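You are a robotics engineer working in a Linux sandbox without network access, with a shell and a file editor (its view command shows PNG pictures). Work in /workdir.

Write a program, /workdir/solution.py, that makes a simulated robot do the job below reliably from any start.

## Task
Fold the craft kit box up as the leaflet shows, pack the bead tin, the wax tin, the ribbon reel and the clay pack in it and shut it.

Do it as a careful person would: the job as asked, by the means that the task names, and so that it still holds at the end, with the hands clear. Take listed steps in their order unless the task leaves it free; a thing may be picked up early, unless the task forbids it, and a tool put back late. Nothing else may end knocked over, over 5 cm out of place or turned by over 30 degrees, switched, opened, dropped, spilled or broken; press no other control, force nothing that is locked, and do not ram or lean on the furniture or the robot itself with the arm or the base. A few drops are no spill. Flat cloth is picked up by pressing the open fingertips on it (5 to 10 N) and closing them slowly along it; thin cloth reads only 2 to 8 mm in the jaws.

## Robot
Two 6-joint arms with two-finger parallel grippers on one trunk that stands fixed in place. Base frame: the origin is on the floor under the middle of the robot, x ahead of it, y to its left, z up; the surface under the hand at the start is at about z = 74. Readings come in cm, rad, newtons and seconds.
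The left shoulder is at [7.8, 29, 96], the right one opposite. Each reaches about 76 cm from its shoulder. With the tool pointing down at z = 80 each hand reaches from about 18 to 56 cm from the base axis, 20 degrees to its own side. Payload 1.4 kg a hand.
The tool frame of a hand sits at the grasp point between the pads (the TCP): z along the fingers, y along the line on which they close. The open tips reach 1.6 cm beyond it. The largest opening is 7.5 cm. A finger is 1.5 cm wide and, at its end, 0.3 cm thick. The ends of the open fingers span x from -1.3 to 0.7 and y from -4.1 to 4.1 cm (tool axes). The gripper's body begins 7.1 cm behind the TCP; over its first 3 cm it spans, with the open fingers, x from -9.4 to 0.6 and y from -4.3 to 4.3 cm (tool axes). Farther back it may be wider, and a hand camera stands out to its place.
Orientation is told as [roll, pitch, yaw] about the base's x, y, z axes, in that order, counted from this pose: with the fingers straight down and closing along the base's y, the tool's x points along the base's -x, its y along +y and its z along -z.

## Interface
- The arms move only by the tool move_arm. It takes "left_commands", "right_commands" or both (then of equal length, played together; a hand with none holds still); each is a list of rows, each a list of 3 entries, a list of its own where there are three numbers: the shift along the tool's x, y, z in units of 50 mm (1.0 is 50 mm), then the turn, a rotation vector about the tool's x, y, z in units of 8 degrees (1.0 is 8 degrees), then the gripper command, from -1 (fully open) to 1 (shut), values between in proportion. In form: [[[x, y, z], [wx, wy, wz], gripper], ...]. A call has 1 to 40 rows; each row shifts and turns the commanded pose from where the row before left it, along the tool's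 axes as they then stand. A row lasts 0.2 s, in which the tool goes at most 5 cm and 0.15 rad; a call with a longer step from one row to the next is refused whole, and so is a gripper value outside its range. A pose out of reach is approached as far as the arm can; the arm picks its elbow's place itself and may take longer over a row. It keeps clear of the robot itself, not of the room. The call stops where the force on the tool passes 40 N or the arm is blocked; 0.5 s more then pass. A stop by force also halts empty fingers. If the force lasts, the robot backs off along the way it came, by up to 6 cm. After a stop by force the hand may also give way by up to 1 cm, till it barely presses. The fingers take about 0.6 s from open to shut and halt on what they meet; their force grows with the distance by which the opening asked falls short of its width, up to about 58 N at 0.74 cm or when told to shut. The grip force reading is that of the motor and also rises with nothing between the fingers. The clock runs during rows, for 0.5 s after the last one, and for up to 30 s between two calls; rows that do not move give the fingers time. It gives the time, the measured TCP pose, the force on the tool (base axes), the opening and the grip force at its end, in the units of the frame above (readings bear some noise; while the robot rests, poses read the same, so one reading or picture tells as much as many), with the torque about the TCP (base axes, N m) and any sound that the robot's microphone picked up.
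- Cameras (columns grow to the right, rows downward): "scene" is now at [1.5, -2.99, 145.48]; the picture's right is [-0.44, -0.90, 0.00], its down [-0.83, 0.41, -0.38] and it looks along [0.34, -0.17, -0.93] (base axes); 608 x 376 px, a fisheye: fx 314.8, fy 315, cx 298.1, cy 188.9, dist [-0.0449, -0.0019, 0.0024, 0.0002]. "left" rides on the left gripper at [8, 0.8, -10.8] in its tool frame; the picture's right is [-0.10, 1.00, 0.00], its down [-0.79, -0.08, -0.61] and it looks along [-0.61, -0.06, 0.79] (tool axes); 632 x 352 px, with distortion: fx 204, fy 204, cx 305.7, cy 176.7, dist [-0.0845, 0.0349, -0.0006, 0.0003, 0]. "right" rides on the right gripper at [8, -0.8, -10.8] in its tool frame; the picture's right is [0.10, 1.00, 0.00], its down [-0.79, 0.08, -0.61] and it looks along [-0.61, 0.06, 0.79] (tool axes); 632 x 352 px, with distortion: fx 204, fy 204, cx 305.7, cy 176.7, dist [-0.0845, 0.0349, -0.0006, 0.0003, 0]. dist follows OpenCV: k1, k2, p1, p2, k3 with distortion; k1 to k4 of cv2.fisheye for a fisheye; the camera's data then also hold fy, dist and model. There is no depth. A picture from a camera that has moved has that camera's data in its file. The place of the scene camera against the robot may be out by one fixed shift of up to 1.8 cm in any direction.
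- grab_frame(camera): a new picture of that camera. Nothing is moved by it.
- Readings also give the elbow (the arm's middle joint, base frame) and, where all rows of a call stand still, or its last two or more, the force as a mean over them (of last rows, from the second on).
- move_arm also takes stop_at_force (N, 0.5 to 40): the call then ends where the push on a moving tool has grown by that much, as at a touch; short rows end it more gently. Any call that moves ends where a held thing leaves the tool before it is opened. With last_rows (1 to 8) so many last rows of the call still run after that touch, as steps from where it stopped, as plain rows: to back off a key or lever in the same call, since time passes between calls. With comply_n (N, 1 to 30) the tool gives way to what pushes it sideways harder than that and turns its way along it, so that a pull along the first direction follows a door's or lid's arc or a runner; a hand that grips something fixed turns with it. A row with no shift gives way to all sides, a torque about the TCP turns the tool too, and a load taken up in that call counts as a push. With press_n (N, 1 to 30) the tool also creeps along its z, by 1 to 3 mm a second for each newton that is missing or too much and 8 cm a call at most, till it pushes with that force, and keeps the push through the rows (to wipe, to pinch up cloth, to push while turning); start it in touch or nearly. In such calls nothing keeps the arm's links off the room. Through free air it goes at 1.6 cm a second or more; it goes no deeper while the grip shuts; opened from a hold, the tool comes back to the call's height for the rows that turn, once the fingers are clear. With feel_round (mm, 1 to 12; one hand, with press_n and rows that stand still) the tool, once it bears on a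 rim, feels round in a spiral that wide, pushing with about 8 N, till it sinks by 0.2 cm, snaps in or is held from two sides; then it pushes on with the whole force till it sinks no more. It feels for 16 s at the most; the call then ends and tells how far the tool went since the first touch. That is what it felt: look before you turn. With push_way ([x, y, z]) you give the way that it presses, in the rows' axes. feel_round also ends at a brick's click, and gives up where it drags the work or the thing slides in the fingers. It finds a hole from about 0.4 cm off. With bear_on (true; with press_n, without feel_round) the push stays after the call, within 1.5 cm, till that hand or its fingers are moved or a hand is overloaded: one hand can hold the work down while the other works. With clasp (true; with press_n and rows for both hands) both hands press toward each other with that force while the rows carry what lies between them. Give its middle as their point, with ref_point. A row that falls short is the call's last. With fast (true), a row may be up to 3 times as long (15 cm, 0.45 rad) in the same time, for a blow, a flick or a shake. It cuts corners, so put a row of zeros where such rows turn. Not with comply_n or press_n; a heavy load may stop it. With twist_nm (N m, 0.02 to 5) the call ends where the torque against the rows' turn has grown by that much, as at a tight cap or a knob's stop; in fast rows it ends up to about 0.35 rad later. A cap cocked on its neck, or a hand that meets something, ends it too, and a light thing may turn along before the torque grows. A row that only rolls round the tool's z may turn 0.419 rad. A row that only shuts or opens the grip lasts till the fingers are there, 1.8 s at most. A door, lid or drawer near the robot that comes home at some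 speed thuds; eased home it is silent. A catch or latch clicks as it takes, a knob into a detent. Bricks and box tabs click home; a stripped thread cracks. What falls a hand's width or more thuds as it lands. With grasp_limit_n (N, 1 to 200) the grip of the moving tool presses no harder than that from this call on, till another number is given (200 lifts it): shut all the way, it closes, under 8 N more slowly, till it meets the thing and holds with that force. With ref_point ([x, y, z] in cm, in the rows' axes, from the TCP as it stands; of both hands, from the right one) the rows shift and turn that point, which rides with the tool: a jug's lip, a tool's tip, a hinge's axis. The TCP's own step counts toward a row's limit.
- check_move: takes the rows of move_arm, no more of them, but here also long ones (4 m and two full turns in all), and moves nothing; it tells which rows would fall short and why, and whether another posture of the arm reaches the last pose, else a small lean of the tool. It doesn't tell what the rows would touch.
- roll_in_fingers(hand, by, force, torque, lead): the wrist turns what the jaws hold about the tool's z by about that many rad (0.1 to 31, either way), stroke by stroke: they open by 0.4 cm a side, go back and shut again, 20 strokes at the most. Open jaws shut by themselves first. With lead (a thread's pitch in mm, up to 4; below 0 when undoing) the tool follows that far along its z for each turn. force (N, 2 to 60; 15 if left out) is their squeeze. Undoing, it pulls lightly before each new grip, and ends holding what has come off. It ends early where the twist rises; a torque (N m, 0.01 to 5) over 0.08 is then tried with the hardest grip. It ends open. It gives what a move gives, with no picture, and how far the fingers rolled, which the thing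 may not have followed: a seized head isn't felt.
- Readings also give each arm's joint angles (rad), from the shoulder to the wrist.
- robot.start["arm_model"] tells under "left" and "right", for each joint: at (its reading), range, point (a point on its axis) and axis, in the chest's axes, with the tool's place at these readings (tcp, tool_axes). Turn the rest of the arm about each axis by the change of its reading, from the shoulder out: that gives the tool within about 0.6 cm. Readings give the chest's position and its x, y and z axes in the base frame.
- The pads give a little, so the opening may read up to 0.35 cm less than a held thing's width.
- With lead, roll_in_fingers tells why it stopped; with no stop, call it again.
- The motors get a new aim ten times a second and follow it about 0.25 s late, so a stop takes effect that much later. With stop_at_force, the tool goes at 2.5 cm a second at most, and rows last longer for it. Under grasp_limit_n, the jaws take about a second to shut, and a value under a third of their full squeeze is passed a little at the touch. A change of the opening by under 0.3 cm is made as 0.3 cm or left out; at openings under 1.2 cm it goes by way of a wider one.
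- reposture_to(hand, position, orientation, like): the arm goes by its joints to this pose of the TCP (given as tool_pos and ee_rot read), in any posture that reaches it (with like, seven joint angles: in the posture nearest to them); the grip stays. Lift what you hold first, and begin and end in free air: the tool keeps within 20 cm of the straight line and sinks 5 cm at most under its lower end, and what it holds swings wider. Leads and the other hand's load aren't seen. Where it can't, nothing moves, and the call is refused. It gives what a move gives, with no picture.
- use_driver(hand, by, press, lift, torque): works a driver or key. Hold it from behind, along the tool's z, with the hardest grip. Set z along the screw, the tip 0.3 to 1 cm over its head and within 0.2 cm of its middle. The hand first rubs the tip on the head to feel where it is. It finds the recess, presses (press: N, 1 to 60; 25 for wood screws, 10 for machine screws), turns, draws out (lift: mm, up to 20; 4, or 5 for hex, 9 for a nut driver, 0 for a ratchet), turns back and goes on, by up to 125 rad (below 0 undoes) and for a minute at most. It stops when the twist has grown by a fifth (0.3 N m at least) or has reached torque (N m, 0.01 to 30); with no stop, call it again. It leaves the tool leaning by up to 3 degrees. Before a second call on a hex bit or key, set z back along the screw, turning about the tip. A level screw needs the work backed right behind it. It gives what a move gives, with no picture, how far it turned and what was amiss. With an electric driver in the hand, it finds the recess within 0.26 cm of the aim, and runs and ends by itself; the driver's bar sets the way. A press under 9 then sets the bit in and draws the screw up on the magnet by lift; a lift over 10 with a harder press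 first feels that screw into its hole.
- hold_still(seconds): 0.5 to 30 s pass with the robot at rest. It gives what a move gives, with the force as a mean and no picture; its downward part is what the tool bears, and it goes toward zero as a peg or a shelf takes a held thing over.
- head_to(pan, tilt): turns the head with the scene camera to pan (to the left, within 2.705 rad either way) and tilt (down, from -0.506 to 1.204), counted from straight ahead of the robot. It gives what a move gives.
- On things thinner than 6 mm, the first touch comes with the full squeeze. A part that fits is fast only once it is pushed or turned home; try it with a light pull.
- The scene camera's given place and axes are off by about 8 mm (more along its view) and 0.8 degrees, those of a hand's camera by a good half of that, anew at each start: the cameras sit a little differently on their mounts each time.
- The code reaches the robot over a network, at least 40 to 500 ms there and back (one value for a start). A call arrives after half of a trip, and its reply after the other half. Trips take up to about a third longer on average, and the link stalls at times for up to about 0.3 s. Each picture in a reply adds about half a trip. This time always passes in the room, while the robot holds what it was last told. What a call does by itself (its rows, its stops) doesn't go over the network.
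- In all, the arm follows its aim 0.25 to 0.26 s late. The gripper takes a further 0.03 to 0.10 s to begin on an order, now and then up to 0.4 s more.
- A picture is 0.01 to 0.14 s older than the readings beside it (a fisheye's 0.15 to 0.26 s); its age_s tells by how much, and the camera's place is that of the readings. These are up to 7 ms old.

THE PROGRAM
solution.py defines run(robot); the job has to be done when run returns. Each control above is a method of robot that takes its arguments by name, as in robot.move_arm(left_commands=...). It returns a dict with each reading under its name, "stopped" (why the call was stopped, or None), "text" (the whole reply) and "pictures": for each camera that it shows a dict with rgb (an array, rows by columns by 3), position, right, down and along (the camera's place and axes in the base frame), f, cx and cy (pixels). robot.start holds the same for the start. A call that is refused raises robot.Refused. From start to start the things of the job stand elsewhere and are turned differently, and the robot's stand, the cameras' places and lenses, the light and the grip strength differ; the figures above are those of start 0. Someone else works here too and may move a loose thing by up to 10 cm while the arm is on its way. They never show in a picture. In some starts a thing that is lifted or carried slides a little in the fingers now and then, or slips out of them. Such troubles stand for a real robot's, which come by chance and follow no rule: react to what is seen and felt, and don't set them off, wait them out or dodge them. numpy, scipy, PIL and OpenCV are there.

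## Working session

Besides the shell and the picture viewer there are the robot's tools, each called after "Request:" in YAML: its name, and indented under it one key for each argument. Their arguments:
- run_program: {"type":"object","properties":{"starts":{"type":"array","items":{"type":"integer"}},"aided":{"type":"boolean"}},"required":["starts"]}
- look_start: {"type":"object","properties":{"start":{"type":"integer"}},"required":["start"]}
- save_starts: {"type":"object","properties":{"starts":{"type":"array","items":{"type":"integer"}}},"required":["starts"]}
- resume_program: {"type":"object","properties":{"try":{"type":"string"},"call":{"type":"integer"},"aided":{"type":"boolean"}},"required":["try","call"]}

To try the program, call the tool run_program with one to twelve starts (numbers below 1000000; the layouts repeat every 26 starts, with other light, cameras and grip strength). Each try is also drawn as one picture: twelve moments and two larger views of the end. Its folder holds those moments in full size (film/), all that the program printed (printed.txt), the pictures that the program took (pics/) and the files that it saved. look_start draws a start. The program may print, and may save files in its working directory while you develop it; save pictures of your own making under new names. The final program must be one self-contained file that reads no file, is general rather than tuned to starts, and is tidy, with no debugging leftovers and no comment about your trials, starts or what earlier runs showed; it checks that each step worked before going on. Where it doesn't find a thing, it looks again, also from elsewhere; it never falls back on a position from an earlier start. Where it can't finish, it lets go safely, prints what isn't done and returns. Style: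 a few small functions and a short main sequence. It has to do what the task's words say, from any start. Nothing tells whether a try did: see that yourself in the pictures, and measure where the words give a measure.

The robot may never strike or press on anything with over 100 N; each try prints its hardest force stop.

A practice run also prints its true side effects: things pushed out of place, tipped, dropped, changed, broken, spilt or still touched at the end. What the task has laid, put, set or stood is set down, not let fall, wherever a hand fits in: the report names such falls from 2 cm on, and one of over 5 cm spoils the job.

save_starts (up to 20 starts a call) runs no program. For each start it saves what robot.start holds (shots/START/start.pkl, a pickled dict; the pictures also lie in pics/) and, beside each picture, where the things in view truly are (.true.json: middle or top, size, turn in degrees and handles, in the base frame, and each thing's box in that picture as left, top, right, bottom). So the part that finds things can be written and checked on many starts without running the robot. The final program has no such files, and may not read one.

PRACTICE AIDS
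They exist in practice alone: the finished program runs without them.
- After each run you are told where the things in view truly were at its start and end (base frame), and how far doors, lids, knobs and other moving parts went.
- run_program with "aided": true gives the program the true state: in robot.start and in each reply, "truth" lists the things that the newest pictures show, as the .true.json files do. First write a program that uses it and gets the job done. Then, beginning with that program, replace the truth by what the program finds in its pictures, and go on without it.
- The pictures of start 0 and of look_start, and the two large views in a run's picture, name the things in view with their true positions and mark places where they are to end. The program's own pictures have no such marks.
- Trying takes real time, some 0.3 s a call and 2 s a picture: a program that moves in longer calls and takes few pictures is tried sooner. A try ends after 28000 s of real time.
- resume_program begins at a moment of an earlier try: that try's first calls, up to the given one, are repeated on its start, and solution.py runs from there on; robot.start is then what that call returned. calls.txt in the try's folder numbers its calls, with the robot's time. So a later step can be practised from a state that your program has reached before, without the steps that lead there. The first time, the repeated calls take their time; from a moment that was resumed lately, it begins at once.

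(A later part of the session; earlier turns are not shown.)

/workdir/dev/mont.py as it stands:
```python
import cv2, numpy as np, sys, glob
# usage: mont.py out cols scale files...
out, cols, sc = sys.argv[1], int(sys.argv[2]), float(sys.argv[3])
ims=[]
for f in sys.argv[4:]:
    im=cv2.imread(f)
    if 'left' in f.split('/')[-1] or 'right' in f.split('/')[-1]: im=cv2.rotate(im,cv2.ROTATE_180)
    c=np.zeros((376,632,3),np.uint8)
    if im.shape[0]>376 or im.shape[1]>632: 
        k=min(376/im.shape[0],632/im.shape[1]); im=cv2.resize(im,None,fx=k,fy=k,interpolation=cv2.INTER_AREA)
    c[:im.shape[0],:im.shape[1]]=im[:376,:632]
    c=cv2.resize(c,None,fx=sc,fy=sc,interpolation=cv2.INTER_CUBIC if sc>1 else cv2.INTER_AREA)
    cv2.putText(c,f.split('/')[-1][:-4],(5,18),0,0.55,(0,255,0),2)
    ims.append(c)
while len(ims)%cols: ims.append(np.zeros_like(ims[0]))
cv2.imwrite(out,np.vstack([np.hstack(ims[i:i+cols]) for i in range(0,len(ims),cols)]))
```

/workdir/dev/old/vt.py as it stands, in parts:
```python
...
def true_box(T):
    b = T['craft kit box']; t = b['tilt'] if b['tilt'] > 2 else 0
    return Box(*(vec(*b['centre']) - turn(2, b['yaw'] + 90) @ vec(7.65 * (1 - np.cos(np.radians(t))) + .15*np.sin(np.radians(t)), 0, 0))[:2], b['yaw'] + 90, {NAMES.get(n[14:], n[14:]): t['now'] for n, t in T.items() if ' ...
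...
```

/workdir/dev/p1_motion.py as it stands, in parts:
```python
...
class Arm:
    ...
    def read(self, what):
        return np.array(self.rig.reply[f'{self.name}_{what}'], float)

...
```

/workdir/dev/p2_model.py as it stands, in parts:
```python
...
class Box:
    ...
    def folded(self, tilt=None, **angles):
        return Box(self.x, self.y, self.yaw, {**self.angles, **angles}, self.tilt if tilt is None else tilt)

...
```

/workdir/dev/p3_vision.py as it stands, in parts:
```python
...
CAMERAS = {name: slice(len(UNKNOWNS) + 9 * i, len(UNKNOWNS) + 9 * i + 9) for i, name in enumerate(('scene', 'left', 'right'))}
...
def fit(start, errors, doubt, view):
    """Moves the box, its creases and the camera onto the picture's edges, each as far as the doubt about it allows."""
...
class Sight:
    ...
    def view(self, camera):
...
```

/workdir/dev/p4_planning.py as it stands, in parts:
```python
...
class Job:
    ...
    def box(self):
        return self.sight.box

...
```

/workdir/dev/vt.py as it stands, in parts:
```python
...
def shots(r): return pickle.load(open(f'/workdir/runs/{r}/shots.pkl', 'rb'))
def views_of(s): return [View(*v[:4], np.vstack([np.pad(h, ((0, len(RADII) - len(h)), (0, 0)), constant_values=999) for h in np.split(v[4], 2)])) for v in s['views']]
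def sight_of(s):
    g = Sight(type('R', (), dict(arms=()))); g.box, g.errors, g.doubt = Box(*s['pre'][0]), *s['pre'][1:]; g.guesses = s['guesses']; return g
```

View /workdir/tmp/m.png

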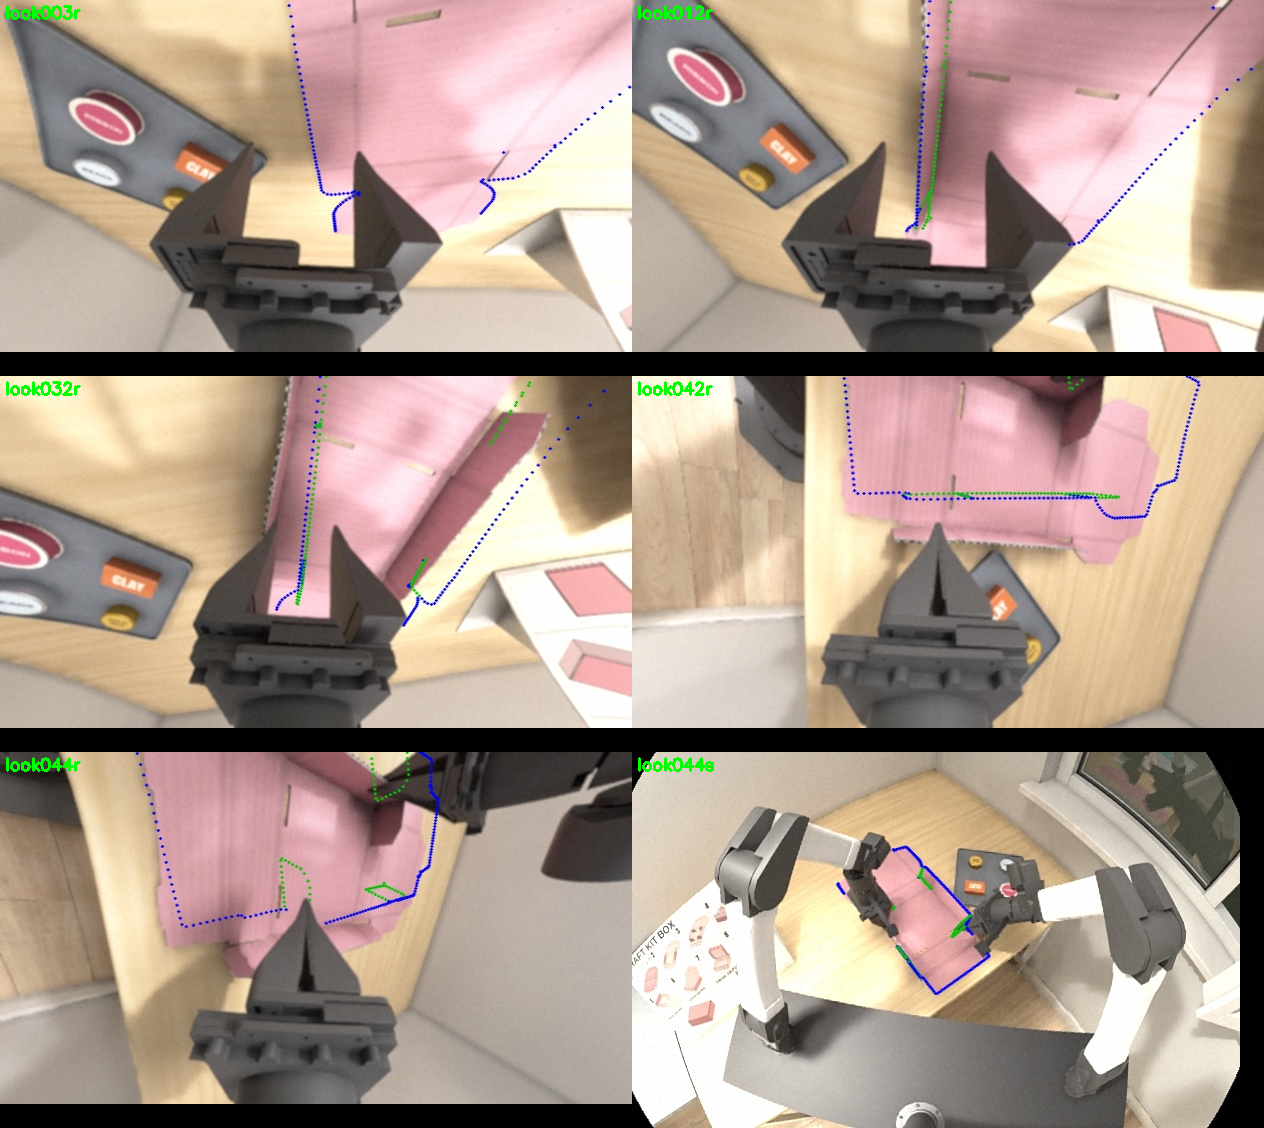

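```bash
cd /workdir; R=runs/064_start29; python3 dev/mont.py tmp/m.png 2 1.0 $R/look001l.jpg $R/look000s.jpg $R/look002l.jpg $R/look002s.jpg $R/look004r.jpg $R/look004s.jpg; cat dev/devlib.py | head -150
```

```text
import pickle, time, functools
LOG = open('log.txt', 'w'); CALLS = open('moves.txt', 'w'); T = {}; SHOTS = []; G = type('G', (), dict(n=0, moved=0, job=None, old={}, old2={}, pics=[], t0=time.time()))
def say(*a): print(*[round(float(x), 1) if isinstance(x, (float, np.floating)) else x for x in a], file=LOG, flush=True)
def note_truth(r):
    for t in r.get('truth', []): T[t['name']] = dict(t, when=G.n)
_call = Rig.call
def dev_call(s, control, **a):
    r = _call(s, control, **a); note_truth(r); G.n += 1; G.moved = G.n
    for arm in getattr(s, 'arms', ()):
        if arm.name + '_commands' in a:
            (p, R), (p0, R0) = arm.reading(), arm.aim
            print(G.n, arm.name[0], 'rows', len(a[arm.name + '_commands']), 't%.1f' % r['time_s'], 'at', fmt(arm.point(arm.way.off)), 'miss', fmt(arm.point(arm.way.off) - arm.way.at), 'lead', fmt(p0 - p), '%.0f deg' % np.degrees(Rotation.from_matrix(R.T @ R0).magnitude()),
                  'want', fmt(arm.way.force, 0), 'F', fmt(arm.read('ft_force'), 0), 'w%.1f/%.1f' % (arm.width(), arm.way.width), 'g%.0f' % arm.read('grip_force'), state(G.old2), file=CALLS, flush=True)
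    if hasattr(s, 'arms') and G.job and G.job.room and control == 'move_arm':
        d = apart(*[x.balls()[0] for x in s.arms])
        if d < 0.5: say('   APART', G.n, d)
    if r['stopped']: say('   STOP', G.n, r['stopped'][:120])
    for l in r['text'].lower().split('\n'):
        if any(x in l for x in ('sound', 'heard', 'click', 'thud', 'micro', 'short', 'reach', 'body')) and l[:40] != (r['stopped'] or '').lower()[:40]: say('   TEXT', G.n, l[:170])
    return r
Rig.call = dev_call
def dev_picture(s, camera):
    x = s.robot.grab_frame(camera=camera); note_truth(x); G.n = getattr(G, 'n', 0) + 1; return x['pictures'][camera]
Rig.picture = dev_picture
def fmt(v, p=1): return ','.join('%.*f' % (p, x) for x in v)
def state(old=G.old):
    if 'craft kit box' not in T: return ''
    b = true_box(T); new = {k: round(v) for k, v in b.angles.items() if abs(v - old.get(k, 0)) >= 1.5}; old.update(new)
    return '[%.1f %.1f y%d%s] ' % (b.x, b.y, b.yaw, ' t%d' % b.tilt if b.tilt else '') + ' '.join('%s%d' % (SHORT[k], v) for k, v in new.items())
def log(arm, tag=''):
    b, w = G.job.box.folded(tilt=0), arm.way
    say('  %s %s at %s err %s F %s w%.1f |' % (tag, arm.name[0], fmt(b.local(arm.point(w.off))), fmt((arm.point(w.off) - w.at) @ b.R), fmt(arm.read('ft_force') @ b.R, 0), arm.width()), state())
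def raw(b): return (b.x, b.y, b.yaw, b.angles, b.tilt)
_update = Sight.update
def dev_update(s, views):
    pre = (raw(s.box), s.errors.copy(), s.doubt.copy()); guesses = s.guesses; ok = _update(s, views); n = len(SHOTS)
    SHOTS.append(dict(views=[(v.camera, v.picture, v.pivots, v.turns, v.balls) for v in views], pre=pre, guesses=guesses, T=dict(T), ok=ok, box=raw(s.box), errors=s.errors, cp=snapshot(G.job)))
    for v in views: cv2.imwrite('look%03d%s.jpg' % (n, v.camera[0]), draw(s.box, v, 1))
    if 'craft kit box' in T:
        b = true_box(T); bad = {SHORT[k]: '%d/%d' % (s.box.angles[k], v) for k, v in b.angles.items() if abs(s.box.angles[k] - v) > (6 if 'ear' not in k or v > 0 else 15) and any(NAMES.get(m[14:], m[14:]) == k and t['when'] >= G.moved for m, t in T.items())}
        off = vec(s.box.x - b.x, s.box.y - b.y, (s.box.yaw - b.yaw + 180) % 360 - 180, s.box.tilt - b.tilt)
        if not ok or bad or abs(off[2:]).max() > 4 or abs(off[:2]).max() > 2.2: say('   look', n, ''.join(v.camera[0] for v in views), ok, fmt(off), bad)
    elif not ok: say('   look', n, ''.join(v.camera[0] for v in views), ok)
    return ok
Sight.update = dev_update
_arrange = Job.arrange
def dev_arrange(s, *a, **k):
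    t = time.time(); plans = _arrange(s, *a, **k); t = time.time() - t
    if max(p.cost for p in plans) > 15 or len(plans) > 1: say('   plans', *['%s%.0f:%s' % (p.arm.name[0], p.cost, str(p.notes).replace(' ', '')[:34]) for p in plans])
    return plans
Job.arrange = dev_arrange
_slide = Job.slide
def dev_slide(s, plan, goal):
    b = s.box; _slide(s, plan, goal); say('   slide %s%.0f' % (plan.arm.name[0], plan.cost), *[fmt((x.x, x.y, x.yaw), 0) for x in (b, goal, s.box)])
Job.slide = dev_slide
_look = Job.look
def dev_look(s, *a, **k):
    _look(s, *a, **k)
    if getattr(G, 'tag', None): say(G.tag, 'c%d t%d' % (G.n, s.rig.reply['time_s']), '#%d' % (len(SHOTS) - 1), state() or ' '.join('%s%d' % (SHORT[n], x) for n, x in s.box.angles.items() if abs(x) > 2)); G.tag = None
Job.look = dev_look
def traced(name):
    f = globals()[name]
    def g(*a, **k):
        r = f(*a, **k); G.tag = (getattr(G, 'tag', None) or '') + ' ' + name; return r
    globals()[name] = g
_withdraw = Job.withdraw
def dev_withdraw(s):
    import sys; say('   HALTED c%d' % G.n, str(sys.exc_info()[1])[:20]); _withdraw(s)
Job.withdraw = dev_withdraw
_blame = Job.blame
def dev_blame(s):
    if s.posture: say('   blame', s.posture[0].name[0], fmt(s.posture[1]))
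    _blame(s)
Job.blame = dev_blame
def dump(): pickle.dump(SHOTS, open('shots.pkl', 'wb'))
def snapshot(job):
    s = job.sight
    return dict(n=G.n, box=raw(job.box), errors=s.errors, doubt=s.doubt, fingers={k: list(v) for k, v in s.fingers.items()}, room=job.room and job.room.__dict__, T=dict(T))
def first_view(job): v = job.first_view; return (v.camera, v.picture, v.pivots, v.turns, v.balls)
def checkpoint(job, name):
    pickle.dump(dict(snapshot(job), stage=name, first=first_view(job)), open('cp_%s.pkl' % name, 'wb'))
    say('== %s c%d t%d real %d' % (name, G.n, job.rig.reply['time_s'], time.time() - G.t0))
def begin(robot, cp=None):
    job = G.job = Job(robot); note_truth(robot.start)
    if cp is None:
        job.survey(); say('room', job.room.tray, job.room.leaflet, state())
    else:
        import base64; c = pickle.loads(base64.b64decode(cp[min(cp, key=lambda t: abs(t - robot.start['time_s']))])); s = job.sight; s.box, s.errors, s.doubt, s.fingers = Box(*c['box']), c['errors'], c['doubt'], c['fingers']
        job.room = Room.__new__(Room); job.room.__dict__ = c['room']; T.update({k: v for k, v in c['T'].items() if k not in T}); G.n = c['n']; G.stage = c.get('stage'); job.first_view = c.get('first') and View(*c['first'])
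        for arm in job.rig.arms:
            e = s.errors[CAMERAS[arm.name]]; arm.offsets, arm.shift = np.radians(e[:6]), e[6:]; arm.anchor()
    return job
def guarded(f):
    def run(robot):
        try: f(robot)
        except (Failed, Halted) as e: say('FAILED', e)
        finally:
            if G.job and getattr(G, 'quiet', True): G.job.rig.picture('scene'); say('last', state())
            dump(); say('end real %d' % (time.time() - G.t0))
    return run
```

View /workdir/tmp/m.png

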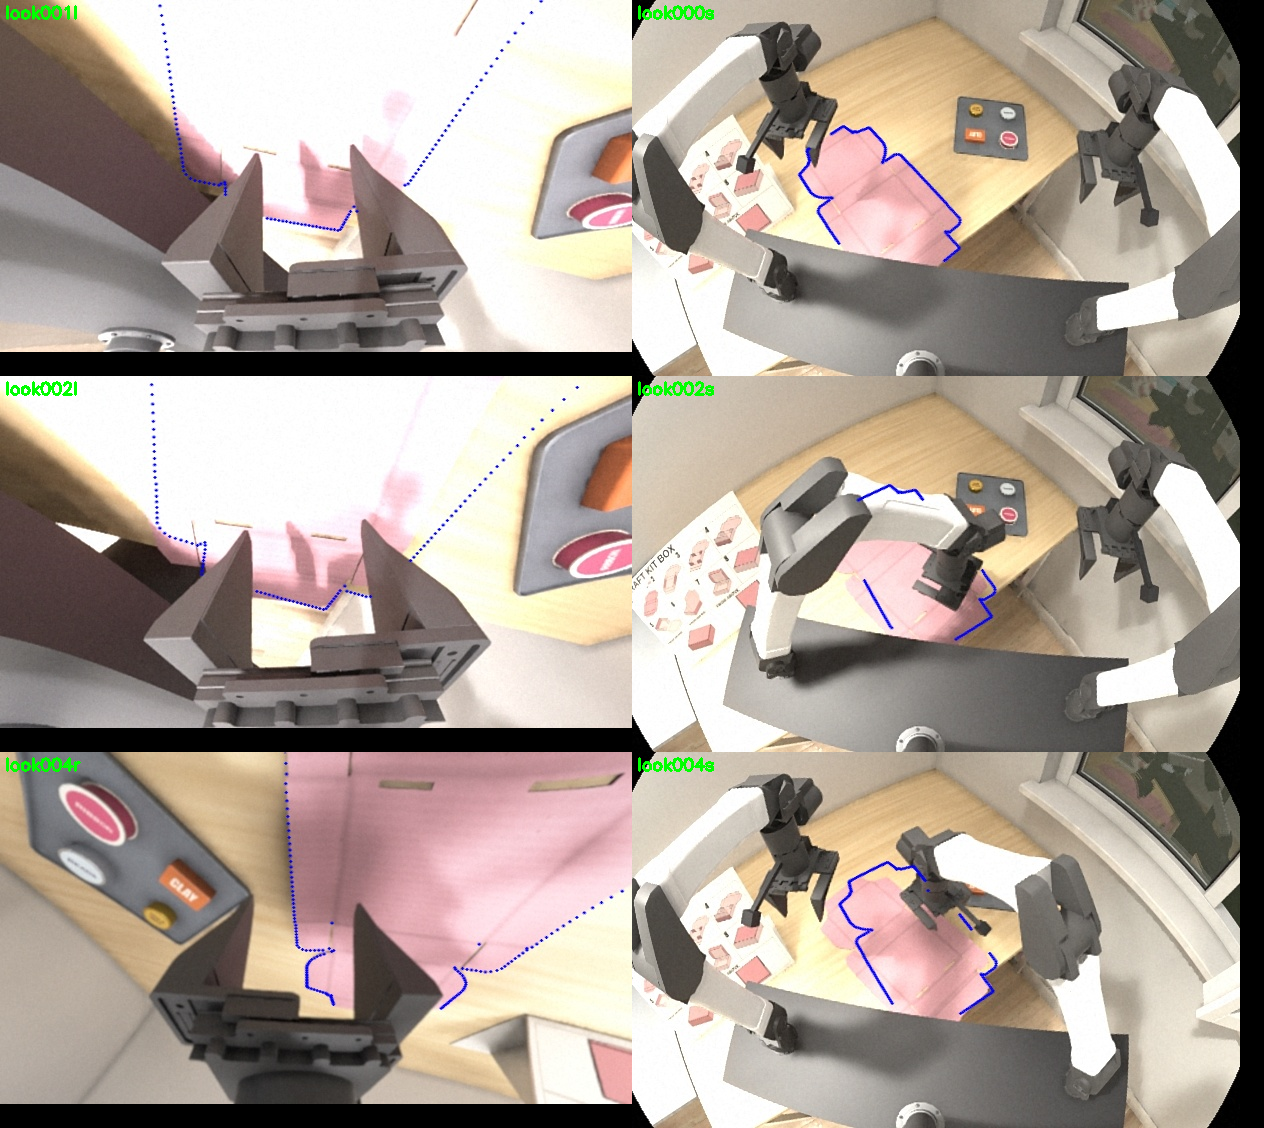

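```bash
cd /workdir; cat > tmp/r1.py <<'E'
exec(open('/workdir/dev/vt.py').read())
S=shots('064_start29')
for n in (0,1,2,3,4,6,12,13,14,15,16,32,42,44):
    s=S[n]
    g=sight_of(s); vs=views_of(s); vs=sorted(vs, key=lambda view: (view.camera == 'scene') != (g.doubt[0, 0] > 1))
    b=true_box(s['T']); box,errors,doubt=g.box.folded(**g.guesses[0]),g.errors,g.doubt
    print(n,'true %.1f %.1f %.0f'%(b.x,b.y,b.yaw),'pre %.1f %.1f %.0f'%(box.x,box.y,box.yaw),'sd',np.sqrt(np.diag(doubt))[:3].round(2))
    for v in vs:
        f=fit(box,errors,doubt,v)
        print('    ',v.camera,'sup %.1f share %.2f'%(f.support,f.share),'-> %.1f %.1f %.0f'%(f.box.x,f.box.y,f.box.yaw),f.errors[CAMERAS[v.camera]].round(1))
        if f.share>0.55: box,errors,doubt=f[2:]
E
python3 tmp/r1.py; cat dev/p5_1flaps.py | sed -n 1,125p
```

```text
0 true 29.7 14.2 48 pre 30.9 16.2 49 sd [1. 1. 4.]
     scene sup 23.4 share 0.99 -> 30.3 16.0 48 [-0.4  0.2 -0.  -0.   0.  -0.   0.6  0.2 -1. ]
     left sup 33.1 share 0.96 -> 30.2 15.3 49 [-0.1 -0.4 -0.5 -1.2  3.1 -3.9  0.   0.1  0. ]
1 true 29.7 14.2 48 pre 30.2 15.3 49 sd [0.6 0.6 1. ]
     left sup 12.1 share 0.98 -> 30.2 15.0 49 [ 0.3 -0.6 -0.  -1.5  2.9 -3.   0.   0.2  0.1]
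2 true 32.5 7.5 54 pre 34.0 6.0 49 sd [1.6 1.6 6.1]
     scene sup 1.0 share 0.63 -> 35.8 6.6 40 [-0.8  0.2  0.4 -0.   0.   0.   0.6 -0.4 -0.7]
     left sup -2.5 share 0.46 -> 35.9 6.4 41 [ 0.2 -0.2 -0.3 -1.6  2.7 -3.3 -0.   0.2  0.2]
3 true 32.5 7.5 54 pre 35.8 6.6 40 sd [0.5 0.5 1.1]
     right sup 23.8 share 0.97 -> 35.4 7.2 42 [-2.2 -0.4 -0.2  0.6  3.2  6.   0.2 -0.2  0.1]
4 true 32.7 7.3 54 pre 35.4 7.2 42 sd [0.7 0.7 2.2]
     right sup 32.6 share 0.99 -> 35.4 6.9 42 [-2.4 -0.1 -0.3  0.9  2.6  5.6  0.3 -0.2  0.1]
     scene sup -4.5 share 0.32 -> 35.3 6.7 43 [-0.8  0.4  0.7 -0.   0.   0.   0.4 -0.2 -0.6]
6 true 32.2 7.8 54 pre 35.3 6.7 42 sd [0.7 0.7 2.2]
     right sup 25.3 share 0.95 -> 35.1 7.3 43 [-2.4 -0.3 -0.3  1.4  3.3  5.2  0.3 -0.  -0.2]
     scene sup -5.1 share 0.32 -> 35.0 7.2 43 [-0.8  0.4  0.8 -0.   0.   0.   0.4 -0.3 -0.5]
12 true 32.0 7.8 53 pre 34.7 6.5 44 sd [0.7 0.7 2.2]
     right sup -0.0 share 0.45 -> 35.0 6.5 44 [-2.8 -0.3 -0.2  1.1  2.5  3.1  0.4  0.1 -0.2]
     scene sup -0.9 share 0.39 -> 34.7 6.8 44 [-1.   0.5  1.1 -0.   0.   0.   0.6 -0.4 -0.4]
13 true 32.0 7.8 53 pre 34.9 6.4 44 sd [0.6 0.6 1.2]
     left sup -5.1 share 0.21 -> 34.3 7.2 44 [ 0.1 -1.   0.2 -1.   3.  -2.5 -0.2  0.   0.1]
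14 true 32.0 7.8 53 pre 32.4 7.8 54 sd [1.1 1.1 4.2]
     scene sup 13.0 share 0.91 -> 32.2 8.5 54 [-0.9  0.4  1.2 -0.   0.   0.   0.6 -0.6 -0.6]
     left sup 9.7 share 0.96 -> 32.1 8.6 54 [ 0.  -0.8  0.2 -1.4  2.8 -2.9 -0.2  0.1  0.1]
15 true 32.0 7.8 53 pre 32.2 8.5 54 sd [0.4 0.4 1. ]
     left sup 15.2 share 0.51 -> 32.3 8.3 54 [-0.1 -0.9  0.4 -1.8  2.7 -3.2 -0.3  0.2  0.1]
16 true 32.0 7.8 53 pre 32.8 9.1 55 sd [1.1 1.1 4.1]
     scene sup 16.0 share 0.93 -> 32.3 8.6 54 [-0.9  0.3  1.1 -0.   0.   0.   0.5 -0.5 -0.7]
     left sup 15.2 share 0.53 -> 32.4 8.5 54 [-0.1 -0.9  0.4 -1.8  2.7 -3.3 -0.3  0.2  0.1]
32 true 34.2 11.9 23 pre 34.0 12.9 24 sd [0.4 0.4 0.8]
     right sup -23.6 share 0.12 -> 34.1 13.1 24 [-2.8 -0.3 -0.3  1.3  2.5  3.4  0.4 -0.1 -0.2]
42 true 43.2 7.8 45 pre 43.1 9.0 45 sd [0.4 0.4 0.8]
     right sup -21.0 share 0.11 -> 43.2 9.0 45 [-2.8 -0.2 -0.3  1.   2.3  2.8  0.4  0.3 -0.2]
44 true 43.2 7.8 45 pre 43.4 9.0 46 sd [0.5 0.6 1.7]
     right sup -8.0 share 0.34 -> 43.9 8.3 46 [-2.6 -0.3 -0.   0.8  2.1  2.9  0.2  0.6 -0.3]
     scene sup 17.8 share 0.91 -> 43.5 8.9 46 [-0.7  0.3  0.8 -0.   0.   0.   0.6 -0.5 -0.9]


# ---------------------------------------------------------------- flaps: the sides, the lid's wings and its tuck

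# The middle of each flap's crease, the heading from there to its free edge, and its length.
FLAPS = {'left side': ((0, 8.65), 90, 4.8), 'right side': ((0, -8.65), -90, 4.8),
         'left wing': ((21.3, 8.2), 90, 3.9), 'right wing': ((21.3, -8.2), -90, 3.9), 'tuck': ((26.75, 0), 0, 4.05)}
WINGS, PRESS = ('left wing', 'right wing'), 24


class Pincer:
    """Open jaws across a crease: the inner finger pins the card, the outer one works the flap."""

    def __init__(self, box, flap, shift, flip, slant):
        (u, v), heading, self.length = FLAPS[flap]
        self.box, self.flap, self.flip, self.slant, self.axes = box.folded(tilt=0), flap, flip, slant, turn(2, heading)
        self.crease = vec(u, v, 0) + shift * self.axes[:, 1]

    def way(self, behind, z, tilt, width, press=0.0, pull=0.0):
        """The inner finger is so far behind the crease, and the hand is tilted so that the outer finger rises.

        A slanted hand is skewed, so that the finger meets the card's edge with its low corner."""
        R = self.axes @ turn(1, -tilt) @ turn(2, (90 - 6 * np.sign(self.slant)) * self.flip) @ turn(1, -self.slant)
        return self.box.way(self.crease + self.axes @ vec(-behind, 0, z), R, width, self.axes @ vec(-pull, 0, -press), finger(width, self.flip))

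    def descent(self, behind, tilt, slope=None):
        """Ways down onto the card; a lid that stands up at this slope is taken down round its crease."""
        slope = 0 if 'side' in self.flap else self.box.angles['back'] if slope is None else slope
        ways = [(self.way(behind, z, tilt, OPEN), share * slope) for z, share in ((7 - slope / 12, 1), (1.3, 1), (1.3, 0.5), (1.3, 0))]
        return [way._replace(at=self.box.folded(tilt=-angle).world(self.box.local(way.at))) for way, angle in ways]

    def behind(self, arm):
        return (self.crease - self.box.local(arm.point(finger(arm.width(), self.flip)))) @ self.axes[:, 0]

    def narrowest(self, behind, tilt):
        """The tuck holds the lid shut by its spring, so it must not be folded much beyond a right angle."""
        return (self.flap == 'tuck') * ((behind - 0.7) * np.cos(np.radians(tilt)) + 4 * np.sin(np.radians(tilt)))


def pincers(box, flap):
    options = []
    for notes in product((0, -2, 2, -4, 4)[:3 if 'wing' in flap else 5], (1, -1), range(-20, 41, 10)):
        pincer, near = Pincer(box, flap, *notes), 6.5 - FLAPS[flap][2]
        ways = [pincer.descent(near, -2)[0], pincer.way(near, 0.3, -2, OPEN, PRESS), pincer.way(near, 0.3, 40, 6, PRESS, 3),
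                pincer.way(4.8, 0.3, 38, 2, PRESS)]
        options.append((abs(notes[0]) + abs(notes[2]) * 0.35, ways, notes))
    standing = [panel for panel in WALLS if 'side' not in flap and panel not in (flap, 'lid', 'back') and box.angles[panel] > 30]
    lid_down = box.folded(back=0, tilt=max(box.tilt, box.angles['back']))
    return Moves(options, standing and (lambda balls: lid_down.distance(balls[:, 1:], standing) - 0.8 * (flap == 'tuck')))


def catch(arm, pincer, angle, squeeze=16, top=40, gap=1.0, pull=4):
    """Squeezes the edge of a low flap towards its crease and tilts the hand, so that the flap comes up with it."""
    way, length, a = pincer.way, pincer.length, np.radians(angle)
    behind = min(OPEN - gap - length * np.cos(a), length + 0.3)
    arm.go(*pincer.descent(behind, -2.3), way(behind, 0.3, -2.3, OPEN, PRESS), step=1.3, grasp_limit_n=200)
    arm.go(arm.way._replace(width=OPEN - gap - 1.6), step=9, still=3, grasp_limit_n=squeeze)
    behind, reach, ways = pincer.behind(arm), np.clip(arm.width() - length * np.cos(a), 0.5, 5), []
    for tilt in np.linspace(0, top, 5)[1:]:
        t, least = np.radians(tilt), pincer.narrowest(behind, tilt)
        width = max(reach * np.cos(t) + np.sqrt(max(length ** 2 - (length * np.sin(a) + reach * np.sin(t)) ** 2, 0)), least)
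        ways.append(way(behind, 0.3, tilt, width, PRESS, pull)._replace(width=max(width - 1.2, least)))
    arm.go(*ways, step=0.5)
    least = pincer.narrowest(behind, 35)
    arm.go(way(behind, 0.3, 35, max(least, 1.8), PRESS, pull)._replace(width=least), step=0.6, still=3)
    release(arm, pincer, behind, PRESS / 2)


def overfold(arm, pincer):
    """Folds a standing flap far over, since it springs back by two fifths; a wing is laid right down."""
    way, behind, flat = pincer.way, 4.9, 'wing' in pincer.flap
    press = 20 if flat else PRESS
    arm.go(*pincer.descent(behind, 15), way(behind, 0.3, 16, OPEN, press), step=1.3, grasp_limit_n=200 if flat else 18)
    if flat:
        level = way(behind, 0.3, 0, 2.5, press)
        arm.go(way(behind, 0.3, 28, 5.5, press), way(behind, 0.3, 28, 3.6, press), way(behind, 0.3, 20, 2.6, press),
               level._replace(at=level.at + level.R @ (TIP - level.off), off=TIP), way(behind, 0.3, 25, 2.6, 0.7 * press), step=0.5)
    else:
        arm.go(way(behind, 0.3, 35, 5, press), way(behind, 0.3, 35, 2.5, press)._replace(width=0), step=0.6, still=3)
    release(arm, pincer, behind, 0.7 * press)


def release(arm, pincer, behind, press):
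    """Lets a flap spring back slowly; let go at once, it would swing past its rest."""
    way, width = pincer.way, max(arm.width(), 2.6)
    arm.go(way(behind, 0.3, 28, width, press), step=1.5, grasp_limit_n=200)
    arm.go(*(way(behind, 0.3, tilt, max(wider, width), press) for tilt, wider in ((28, 4.6), (22, 6), (20, OPEN))), step=0.3)
    arm.go(way(behind, 1, 20, OPEN), *pincer.descent(behind, 10, 30)[2::-1], step=2)


def raise_flap(job, flap, least):
    """Folds a flap up till it stays at this angle."""
    def work():
        plan, = job.arrange(pincers(job.box.moved(), flap), shapes=[job.box.folded(0, back=0)] * ('side' not in flap))
        job.approach(plan)
        pincer, angle = Pincer(job.box, flap, *plan.notes), job.box.angles[flap]
        guesses = [{**rest, flap: a} for rest in job.box.rests() for a in range(0, 100, 15)]
        job.sight.expect(guesses=guesses, place=0.5, tilt=3 * ('side' not in flap), back=3 * ('side' not in flap), **{flap: 9})
        if angle < 50:
            catch(plan.arm, pincer, max(angle, 0))
        else:
            overfold(plan.arm, pincer)
            job.overfolds[flap] += 1

    job.complete(f'the {flap} is not up', lambda: job.box.angles[flap] >= least - 4 * job.overfolds[flap], work, 14)


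def raise_flaps(job, flaps, least):
    for flap in sorted(flaps, key=lambda flap: share_out(job.rig, job.room, job.box, [pincers(job.box.moved(), flap)])[0]):
        raise_flap(job, flap, least)


def fold_lid_flaps(job):
    """The wings are checked again after the tuck, since the hand works close by them."""
    raise_flaps(job, WINGS, 90)
    raise_flap(job, 'tuck', 38)
    for wing in WINGS:
        job.park(*job.rig.arms)
        job.sight.expect(guesses=[{}, {wing: 45}, {wing: 70}], **{wing: 6})
        raise_flap(job, wing, 88)
```

```bash
cd /workdir; cat dev/p5_5pack.py
```

```text
# ---------------------------------------------------------------- packing

# A supply's hue beside the tray's grey (log of red over green and of green over blue), how far down its flank has that hue,
# its length and width, and the grip that it bears.
Supply = namedtuple('Supply', 'name hue flank length width grip')
SUPPLIES = [Supply('bead tin', (0, 0), 0, 4.8, 4.8, 12), Supply('wax tin', (0.18, 0.56), 1.6, 4.2, 4.2, 12),
            Supply('ribbon reel', (0.6, -0.18), 0, 4.6, 4.6, 10), Supply('clay pack', (0.43, 0.34), 1.6, 5.6, 3.8, 5)]
SLOTS = [(3.6, 3.4), (3.6, -3.4), (-2.2, 3.4), (-2.2, -3.4)]
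CELL, DRAW = 0.2, 4.0


def grid(half):
    return np.dstack(np.meshgrid(*[np.arange(-half, half + CELL / 2, CELL)] * 2, 0)[:3])


def stencil(supply, yaw, slant):
    """Weights that add up the supply's top and flank, as seen at this slant, and take off a band round them."""
    u, v, _ = np.moveaxis(np.abs([(grid(6) + depth * slant) @ turn(2, yaw) for depth in np.linspace(0, supply.flank, 3)]), -1, 0)
    out = np.hypot(u, v) - supply.width / 2 if supply.length == supply.width else np.maximum(u - supply.length / 2, v - supply.width / 2)
    inside, band = out.min(0) < -0.1, np.abs(out.min(0) - 0.5) < 0.5
    return (inside / inside.sum() - band / band.sum()).astype(np.float32)


def tray_grey(view, tray, box):
    """The log of the commonest hue on the tray's floor, if enough of that is seen."""
    floor = put(tray, np.array(list(product(range(-9, 10), range(-9, 10), [TABLE + 0.4]))))[None]
    colours = np.log(view.sample(floor, view.rgb)[view.sample(floor, view.unhidden(box.rim())) > 0.9] + 10)
    alike = np.linalg.norm(np.diff(colours)[:, None] - np.diff(colours), axis=-1) < 0.08
    return np.median(colours[alike[alike.sum(1).argmax()]], 0) if len(colours) > 80 else None


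def find_supply(view, grey, supply, around, span):
    """How clearly a supply shows near a place, and a frame that lies where and as it does."""
    points = grid(span + 4) + vec(around.x, around.y, TABLE + 2.2)
    red, green, blue = np.moveaxis(np.log(view.sample(points, cv2.GaussianBlur(view.rgb, (0, 0), 0.7)) + 10) - grey, -1, 0)
    tolerance = 0.33 if any(supply.hue) else np.minimum(0.03 + (red + green + blue) / 5, 0.3)
    like = np.clip(tolerance - np.hypot(red - green - supply.hue[0], green - blue - supply.hue[1]), 0, 0.22).astype(np.float32)
    for operation, size in ((cv2.MORPH_CLOSE, 9), (cv2.MORPH_TOPHAT, 37)):
        like = cv2.morphologyEx(like, operation, cv2.getStructuringElement(cv2.MORPH_ELLIPSE, (size, size)))
    like *= view.sample(points, view.unhidden(margin=-0.3))
    yaws = range(0, 180 if supply.length > supply.width else 1, 10)
    slant = np.clip((around.origin - view.eye) / (view.eye[2] - TABLE - 1.3), -1.3, 1.3) * (1, 1, 0)
    scores = np.array([cv2.filter2D(like, -1, stencil(supply, yaw, slant)) for yaw in yaws]) * (np.linalg.norm(grid(span + 4), axis=-1) < span)
    turned, *cell = np.unravel_index(scores.argmax(), scores.shape)
    return scores.max(), Box(*points[tuple(cell)][:2], yaws[turned])


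def beside(points, spots):
    """How far points are from supplies that lie at these spots."""
    return np.min([np.maximum(np.hypot(points[..., 0] - x, points[..., 1] - y) - 2.5, points[..., 2] - TABLE - 2.2) for x, y in [(0, 999), *spots]], 0)


def astride(u, v, z, pitch, heading, width, push=0):
    """Jaws round a supply that lies at u, v, their ends so far over its ground."""
    x = np.interp(pitch, (-30, 0, 45), (-1.3, -0.5, 0.7))
    low = max((corner - x) * np.sin(np.radians(pitch)) for corner in (-1.3, 0.7))
    return Box(0, 0, 0).way(vec(u, v, z + low + 0.35), pose(pitch, heading=heading), width, (0, 0, -push), vec(x, 0, 1.6))


def pickings(supply, avoid):
    """From a place with a good view down to a supply, and up again."""
    options, oblong = [], supply.length > supply.width
    for heading, (pitch, short) in product(range(0, 360, 15), [*product((-25, -12, 0, 10, 20, 30, 38, 45), [0]), *[(45, 1)] * oblong]):
        askew, endwise = oblong * abs((heading + 45) % 90 - 45), oblong and 45 < heading % 180 < 135
        if askew + short <= 15 * (not endwise):
            back = -turn(2, heading)[:2, 0]
            ways = [astride(*max(pitch - 20, 0) / 4 * back, 8 + max(pitch, 0) / 10, min(pitch, 32), heading, OPEN)]
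            ways += [astride(*(short + z * max(pitch, 0) / 130) * back, z, pitch, heading, OPEN, push) for z, push in ((4, 0), (0, 2.5), (4, 0))]
            options.append((abs(pitch - 10) / 4 + askew + 12 * endwise + 15 * short, ways, (pitch, supply.length if endwise else supply.width)))
    return Moves(options, avoid, tray=False)


def layings(box, supply, pick, free):
    """From the box's middle down to a free slot, and up again; the hand is pitched much as it was when it took the supply."""
    (held, size), options = pick.notes, []
    headings = [a for a in range(0, 360, 15) if supply.length == supply.width or abs((a + 45) % 90 - 45) <= 15]
    for slot, heading, pitch in product(free, headings, held + np.arange(-24, 17, 8)):
        steps = (0.4, 4.2, 0, 0), (1, 3.6, 0, 0), (1, 0, 0, 3), (1, 0, size + 1, 1), (1, 8, size + 1, 0)
        askew = (supply.length > supply.width) * (heading % 90 > 0)
        depth = supply.length if (heading % 180 in (0, 15, 165)) == (size == supply.width) else supply.width
        front = slot[0] < 0
        cost = abs(pitch - held) ** 2 / 30 + 8 * askew + 5 * ((supply.width > 4.5) == front) + (3 + 12 * front) * (depth > 5)
        options.append((cost, [astride(*share * vec(*slot), z, pitch, heading, width, push) for share, z, width, push in steps], slot))
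    return Moves(options, lambda balls: np.minimum(box.distance(balls, WALLS), beside(balls, set(SLOTS) - set(free))), sides=(pick.arm.side,))


def tray_hooks(heading, far):
    """Shut fingers inside the tray's rim draw it against this heading."""
    rim = 9.8 / np.abs(turn(2, heading)[:2, 0]).max()
    steps = (2, 9, 0, 0), (2, 0, 0, 3), (0, 0, 1.5, 3), (-far, 0, 3, 3), (1 - far, 1, 0, 0), (1 - far, 6, 0, 0)
    return Moves([(pitch / 4, [astride(*(inside - rim) * turn(2, heading)[:2, 0], z, pitch, heading, 0)._replace(force=turn(2, heading) @ vec(-pull, 0, -push))
                               for inside, z, pull, push in steps], None) for pitch in (15, 25, 35)], tray=False)


class Packer:
    """Takes the supplies into the box one by one."""

    def __init__(self, job):
        self.job, self.rig, self.greys, self.free, self.tries = job, job.rig, {}, list(SLOTS), Counter()
        self.spots, self.shift = dict.fromkeys(SUPPLIES, Box(*job.room.tray)), np.zeros(3)

    def sighted(self, view, supply, span):
        """Looks for a supply round where it was; tells whether it is there."""
        if (grey := tray_grey(view, self.job.room.tray, self.job.box)) is not None:
            self.greys[view.camera] = grey
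        grey = self.greys.get(view.camera, self.greys.get('scene'))
        score, spot = find_supply(view, grey, supply, self.spots[supply], span) if grey is not None else (0, None)
        if score > 0.08:
            self.spots[supply] = spot
        return score > 0.08

    def seek(self, supplies):
        """Finds supplies with one camera after the other, ever farther from where they were."""
        self.job.park(*self.rig.arms)
        for span, camera in product((10, 18, 32), ('scene', 'right', 'left')):
            view = self.job.sight.view(camera)
            if not (supplies := [supply for supply in supplies if not self.sighted(view, supply, span)]):
                return
        raise Failed(f'the {supplies[0].name} was not found')

    def picks(self, supply):
        """The good plans for taking a supply, one for each arm and pitch, the cheapest first."""
        spot, box = self.spots[supply], self.job.box
        others = [(other.x, other.y) for other in self.spots.values() if other is not spot]
        others += [box.world((*slot, 0))[:2] for slot in SLOTS if slot not in self.free]
        world = lambda balls: spot.world(balls - TABLE * Z)
        moves = pickings(supply, lambda balls: np.minimum(box.distance(world(balls), WALLS), beside(world(balls), others)))
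        plans = sorted((plan.crowded() for arm in self.rig.arms for plan in moves.plans(arm, [spot], self.job.room, 40)), key=lambda plan: plan.cost)
        return [plan for i, plan in enumerate(plans)
                if plan.cost < plans[0].cost + 20 and not any(other.arm is plan.arm and other.notes == plan.notes for other in plans[:i])]

    def plan_carry(self, supply, picks):
        """The pick that goes best with laying the supply into the box, and the plan for that."""
        box, shape = self.job.box, self.job.box.moved()
        lays = [layings(shape, supply, pick, self.free) for pick in picks]
        costs = [pick.cost + min(lay.best([pick.arm], [box], self.job.room).cost, 30 + max(20 - pick.notes[0], 0)) for pick, lay in zip(picks, lays)]
        spread = shape.folded(front=0, back=0, **dict.fromkeys(SIDES.values(), 0))
        return picks[np.argmin(costs)], *self.job.arrange(lays[np.argmin(costs)], shapes=[spread], toll=self.lid_in_the_way, content=20)

    def lid_in_the_way(self, places):
        """The cost of having to carry the supplies high over the open lid."""
        x, y, _ = np.moveaxis(self.job.room.tray - places, -1, 0)
        return np.interp(np.cos(np.arctan2(y, x) - np.radians(places[..., 2])), (0.4, 0.7), (0, 28))

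    def track_tray(self):
        """Sees where the tray is, and how far that is from where it stood at first."""
        job = self.job
        views = job.first_view.correct(job.sight.errors[CAMERAS['scene']]), job.sight.view('scene')
        start, now = (find_tray(view, job.room.tray[:, None] + np.outer((7.5, 7.5, 18), (-1, 1))) for view in views)
        if start is not None and now is not None:
            job.room.tray, self.shift = now, (now - start) * (1, 1, 0)

    def draw_tray(self, spot):
        """Draws the tray a little nearer, to bring its far corner within reach; it has to stay near its place."""
        room, arm = self.job.room, min(self.rig.arms, key=lambda arm: np.hypot(spot.x - 6, spot.y - 30 * arm.side))
        heading = np.degrees(np.arctan2(spot.y - 30 * arm.side, spot.x - 6))
        self.track_tray()
        away, aside, _ = self.shift @ turn(2, heading)
        far = away + np.sqrt(max(DRAW ** 2 - aside ** 2, 0))
        self.tries['draw'] += 1
        if far > 0.6:
            plan = tray_hooks(heading - room.tray[2], far + 0.4 * (self.tries['draw'] - 1)).best([arm], [Box(*room.tray)], room)
            self.job.travel(arm, plan.at(Box(*room.tray))[0]._replace(width=OPEN))
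            if (tray := find_tray(self.job.sight.view(arm.name), room.tray[:, None] + np.outer((3, 3, 9), (-1, 1)))) is not None:
                room.tray = tray
            arm.go(*plan.at(Box(*room.tray)), step=0.8)
            room.tray, self.shift = (place - far * turn(2, heading)[:, 0] for place in (room.tray, self.shift))

    def pick_up(self, supply, plan):
        """Looks from close by and takes a supply; gives the ways that led to it, or None if it has moved or is missed."""
        arm, before = plan.arm, self.spots[supply]
        self.job.travel(arm, plan.at(before)[0])
        if not self.sighted(self.job.sight.view(arm.name), supply, 3):
            self.tries['look', supply] += 1
            if self.tries['look', supply] % 3:
                return None
        spot = self.spots[supply]
        turned = (spot.yaw - before.yaw + 90) % 180 - 90
        if abs(turned) > 30:
            return None
        _, *ways = plan.at(Box(spot.x, spot.y, before.yaw + turned))
        arm.go(ways[0], step=1.3)
        arm.descend(ways[1])
        if not self.holds(arm, supply, plan.notes[1]):
            return self.job.let_go(arm)
        return ways

    def holds(self, arm, supply, size):
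        arm.grip(0, supply.grip, still=4)
        return abs(arm.width() - size) < 0.8

    def lay_down(self, supply, plan, size, source):
        """Tells whether the supply has got into its slot; if it cannot, it is put back."""
        arm = plan.arm
        for attempt in range(3):
            with suppress(Halted):
                arm.go(lifted(source[2]._replace(width=0) if attempt == 0 else arm.way, 4), step=1.3)
                _, over, down, opened, up = self.job.approach(plan, laden=True)
                arm.go(over, step=1.3)
                arm.descend(down)
                if arm.miss()[2] > -1.2 - 0.4 * attempt and arm.width() > size - 0.8:
                    arm.go(opened._replace(at=arm.way.at), step=9, still=2)
                    arm.go(up, step=1.5)
                    return True
            if not self.holds(arm, supply, size):
                self.spots[supply] = Box(*arm.point()[:2], 0)
                return False
        self.job.travel(arm, source[0]._replace(width=0), laden=True)
        arm.go(source[1]._replace(width=0), source[1], source[2])
        return False

    def carry(self, supply, picks):
        """Tells whether a supply was laid into the box, and sees where it has come to lie."""
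        job, (pick, lay) = self.job, self.plan_carry(supply, picks)
        job.make_way(pick)
        if not (source := self.pick_up(supply, pick)) or not self.lay_down(supply, lay, pick.notes[1], source):
            return False
        self.tries['lay', supply] += 1
        close = job.sight.view(pick.arm.name)
        job.park(*self.rig.arms)
        job.sight.expect(place=0.5)
        job.look()
        self.spots[supply] = Box(*job.box.world((*lay.notes, 0))[:2], job.box.yaw + 90)
        if not self.sighted(job.sight.view('scene'), supply, 6):
            self.sighted(close, supply, 6)
        return True

    def slot_of(self, supply):
        """The slot that a supply lies in well enough: clear of the other slots and of where the tuck goes."""
        spot, lays = self.spots[supply], self.tries['lay', supply]
        at = self.job.box.local(spot.origin)[:2]
        slot = min(self.free, key=lambda slot: np.linalg.norm(at - slot))
        depth = supply.width + (supply.length - supply.width) * abs(np.cos(np.radians(spot.yaw - self.job.box.yaw)))
        well = np.linalg.norm(at - slot) < 1.5 + 0.4 * lays and at[0] - depth / 2 > -5.8
        return slot if np.abs(at).max() < 7 and (well or lays > 2 or self.picks(supply)[0].cost > 60) else None

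    def pack(self, supply):
        for _ in range(14):
            if slot := self.slot_of(supply):
                return self.free.remove(slot)
            spot, picks = self.spots[supply], self.picks(supply)
            far = np.hypot(spot.x - 6, abs(spot.y) - 30) > 61 and np.abs(within(self.job.room.tray, spot.origin)).max() < 10
            try:
                if picks[0].cost > 35 and far and self.tries['draw'] < 4:
                    self.draw_tray(spot)
                elif picks[0].cost > 500:
                    raise Failed(f'the {supply.name} is out of reach')
                elif self.carry(supply, picks):
                    continue
            except Halted:
                self.job.withdraw()
            self.seek(self.spots)
        raise Failed(f'the {supply.name} is not packed')


def pack_supplies(job):
    packer = Packer(job)
    packer.seek(SUPPLIES)
    while packer.spots:
        supply = min(packer.spots, key=lambda supply: packer.picks(supply)[0].cost - 4 * (supply.length - supply.width))
        packer.pack(supply)
        del packer.spots[supply]
    job.room.heap = 0.5
```

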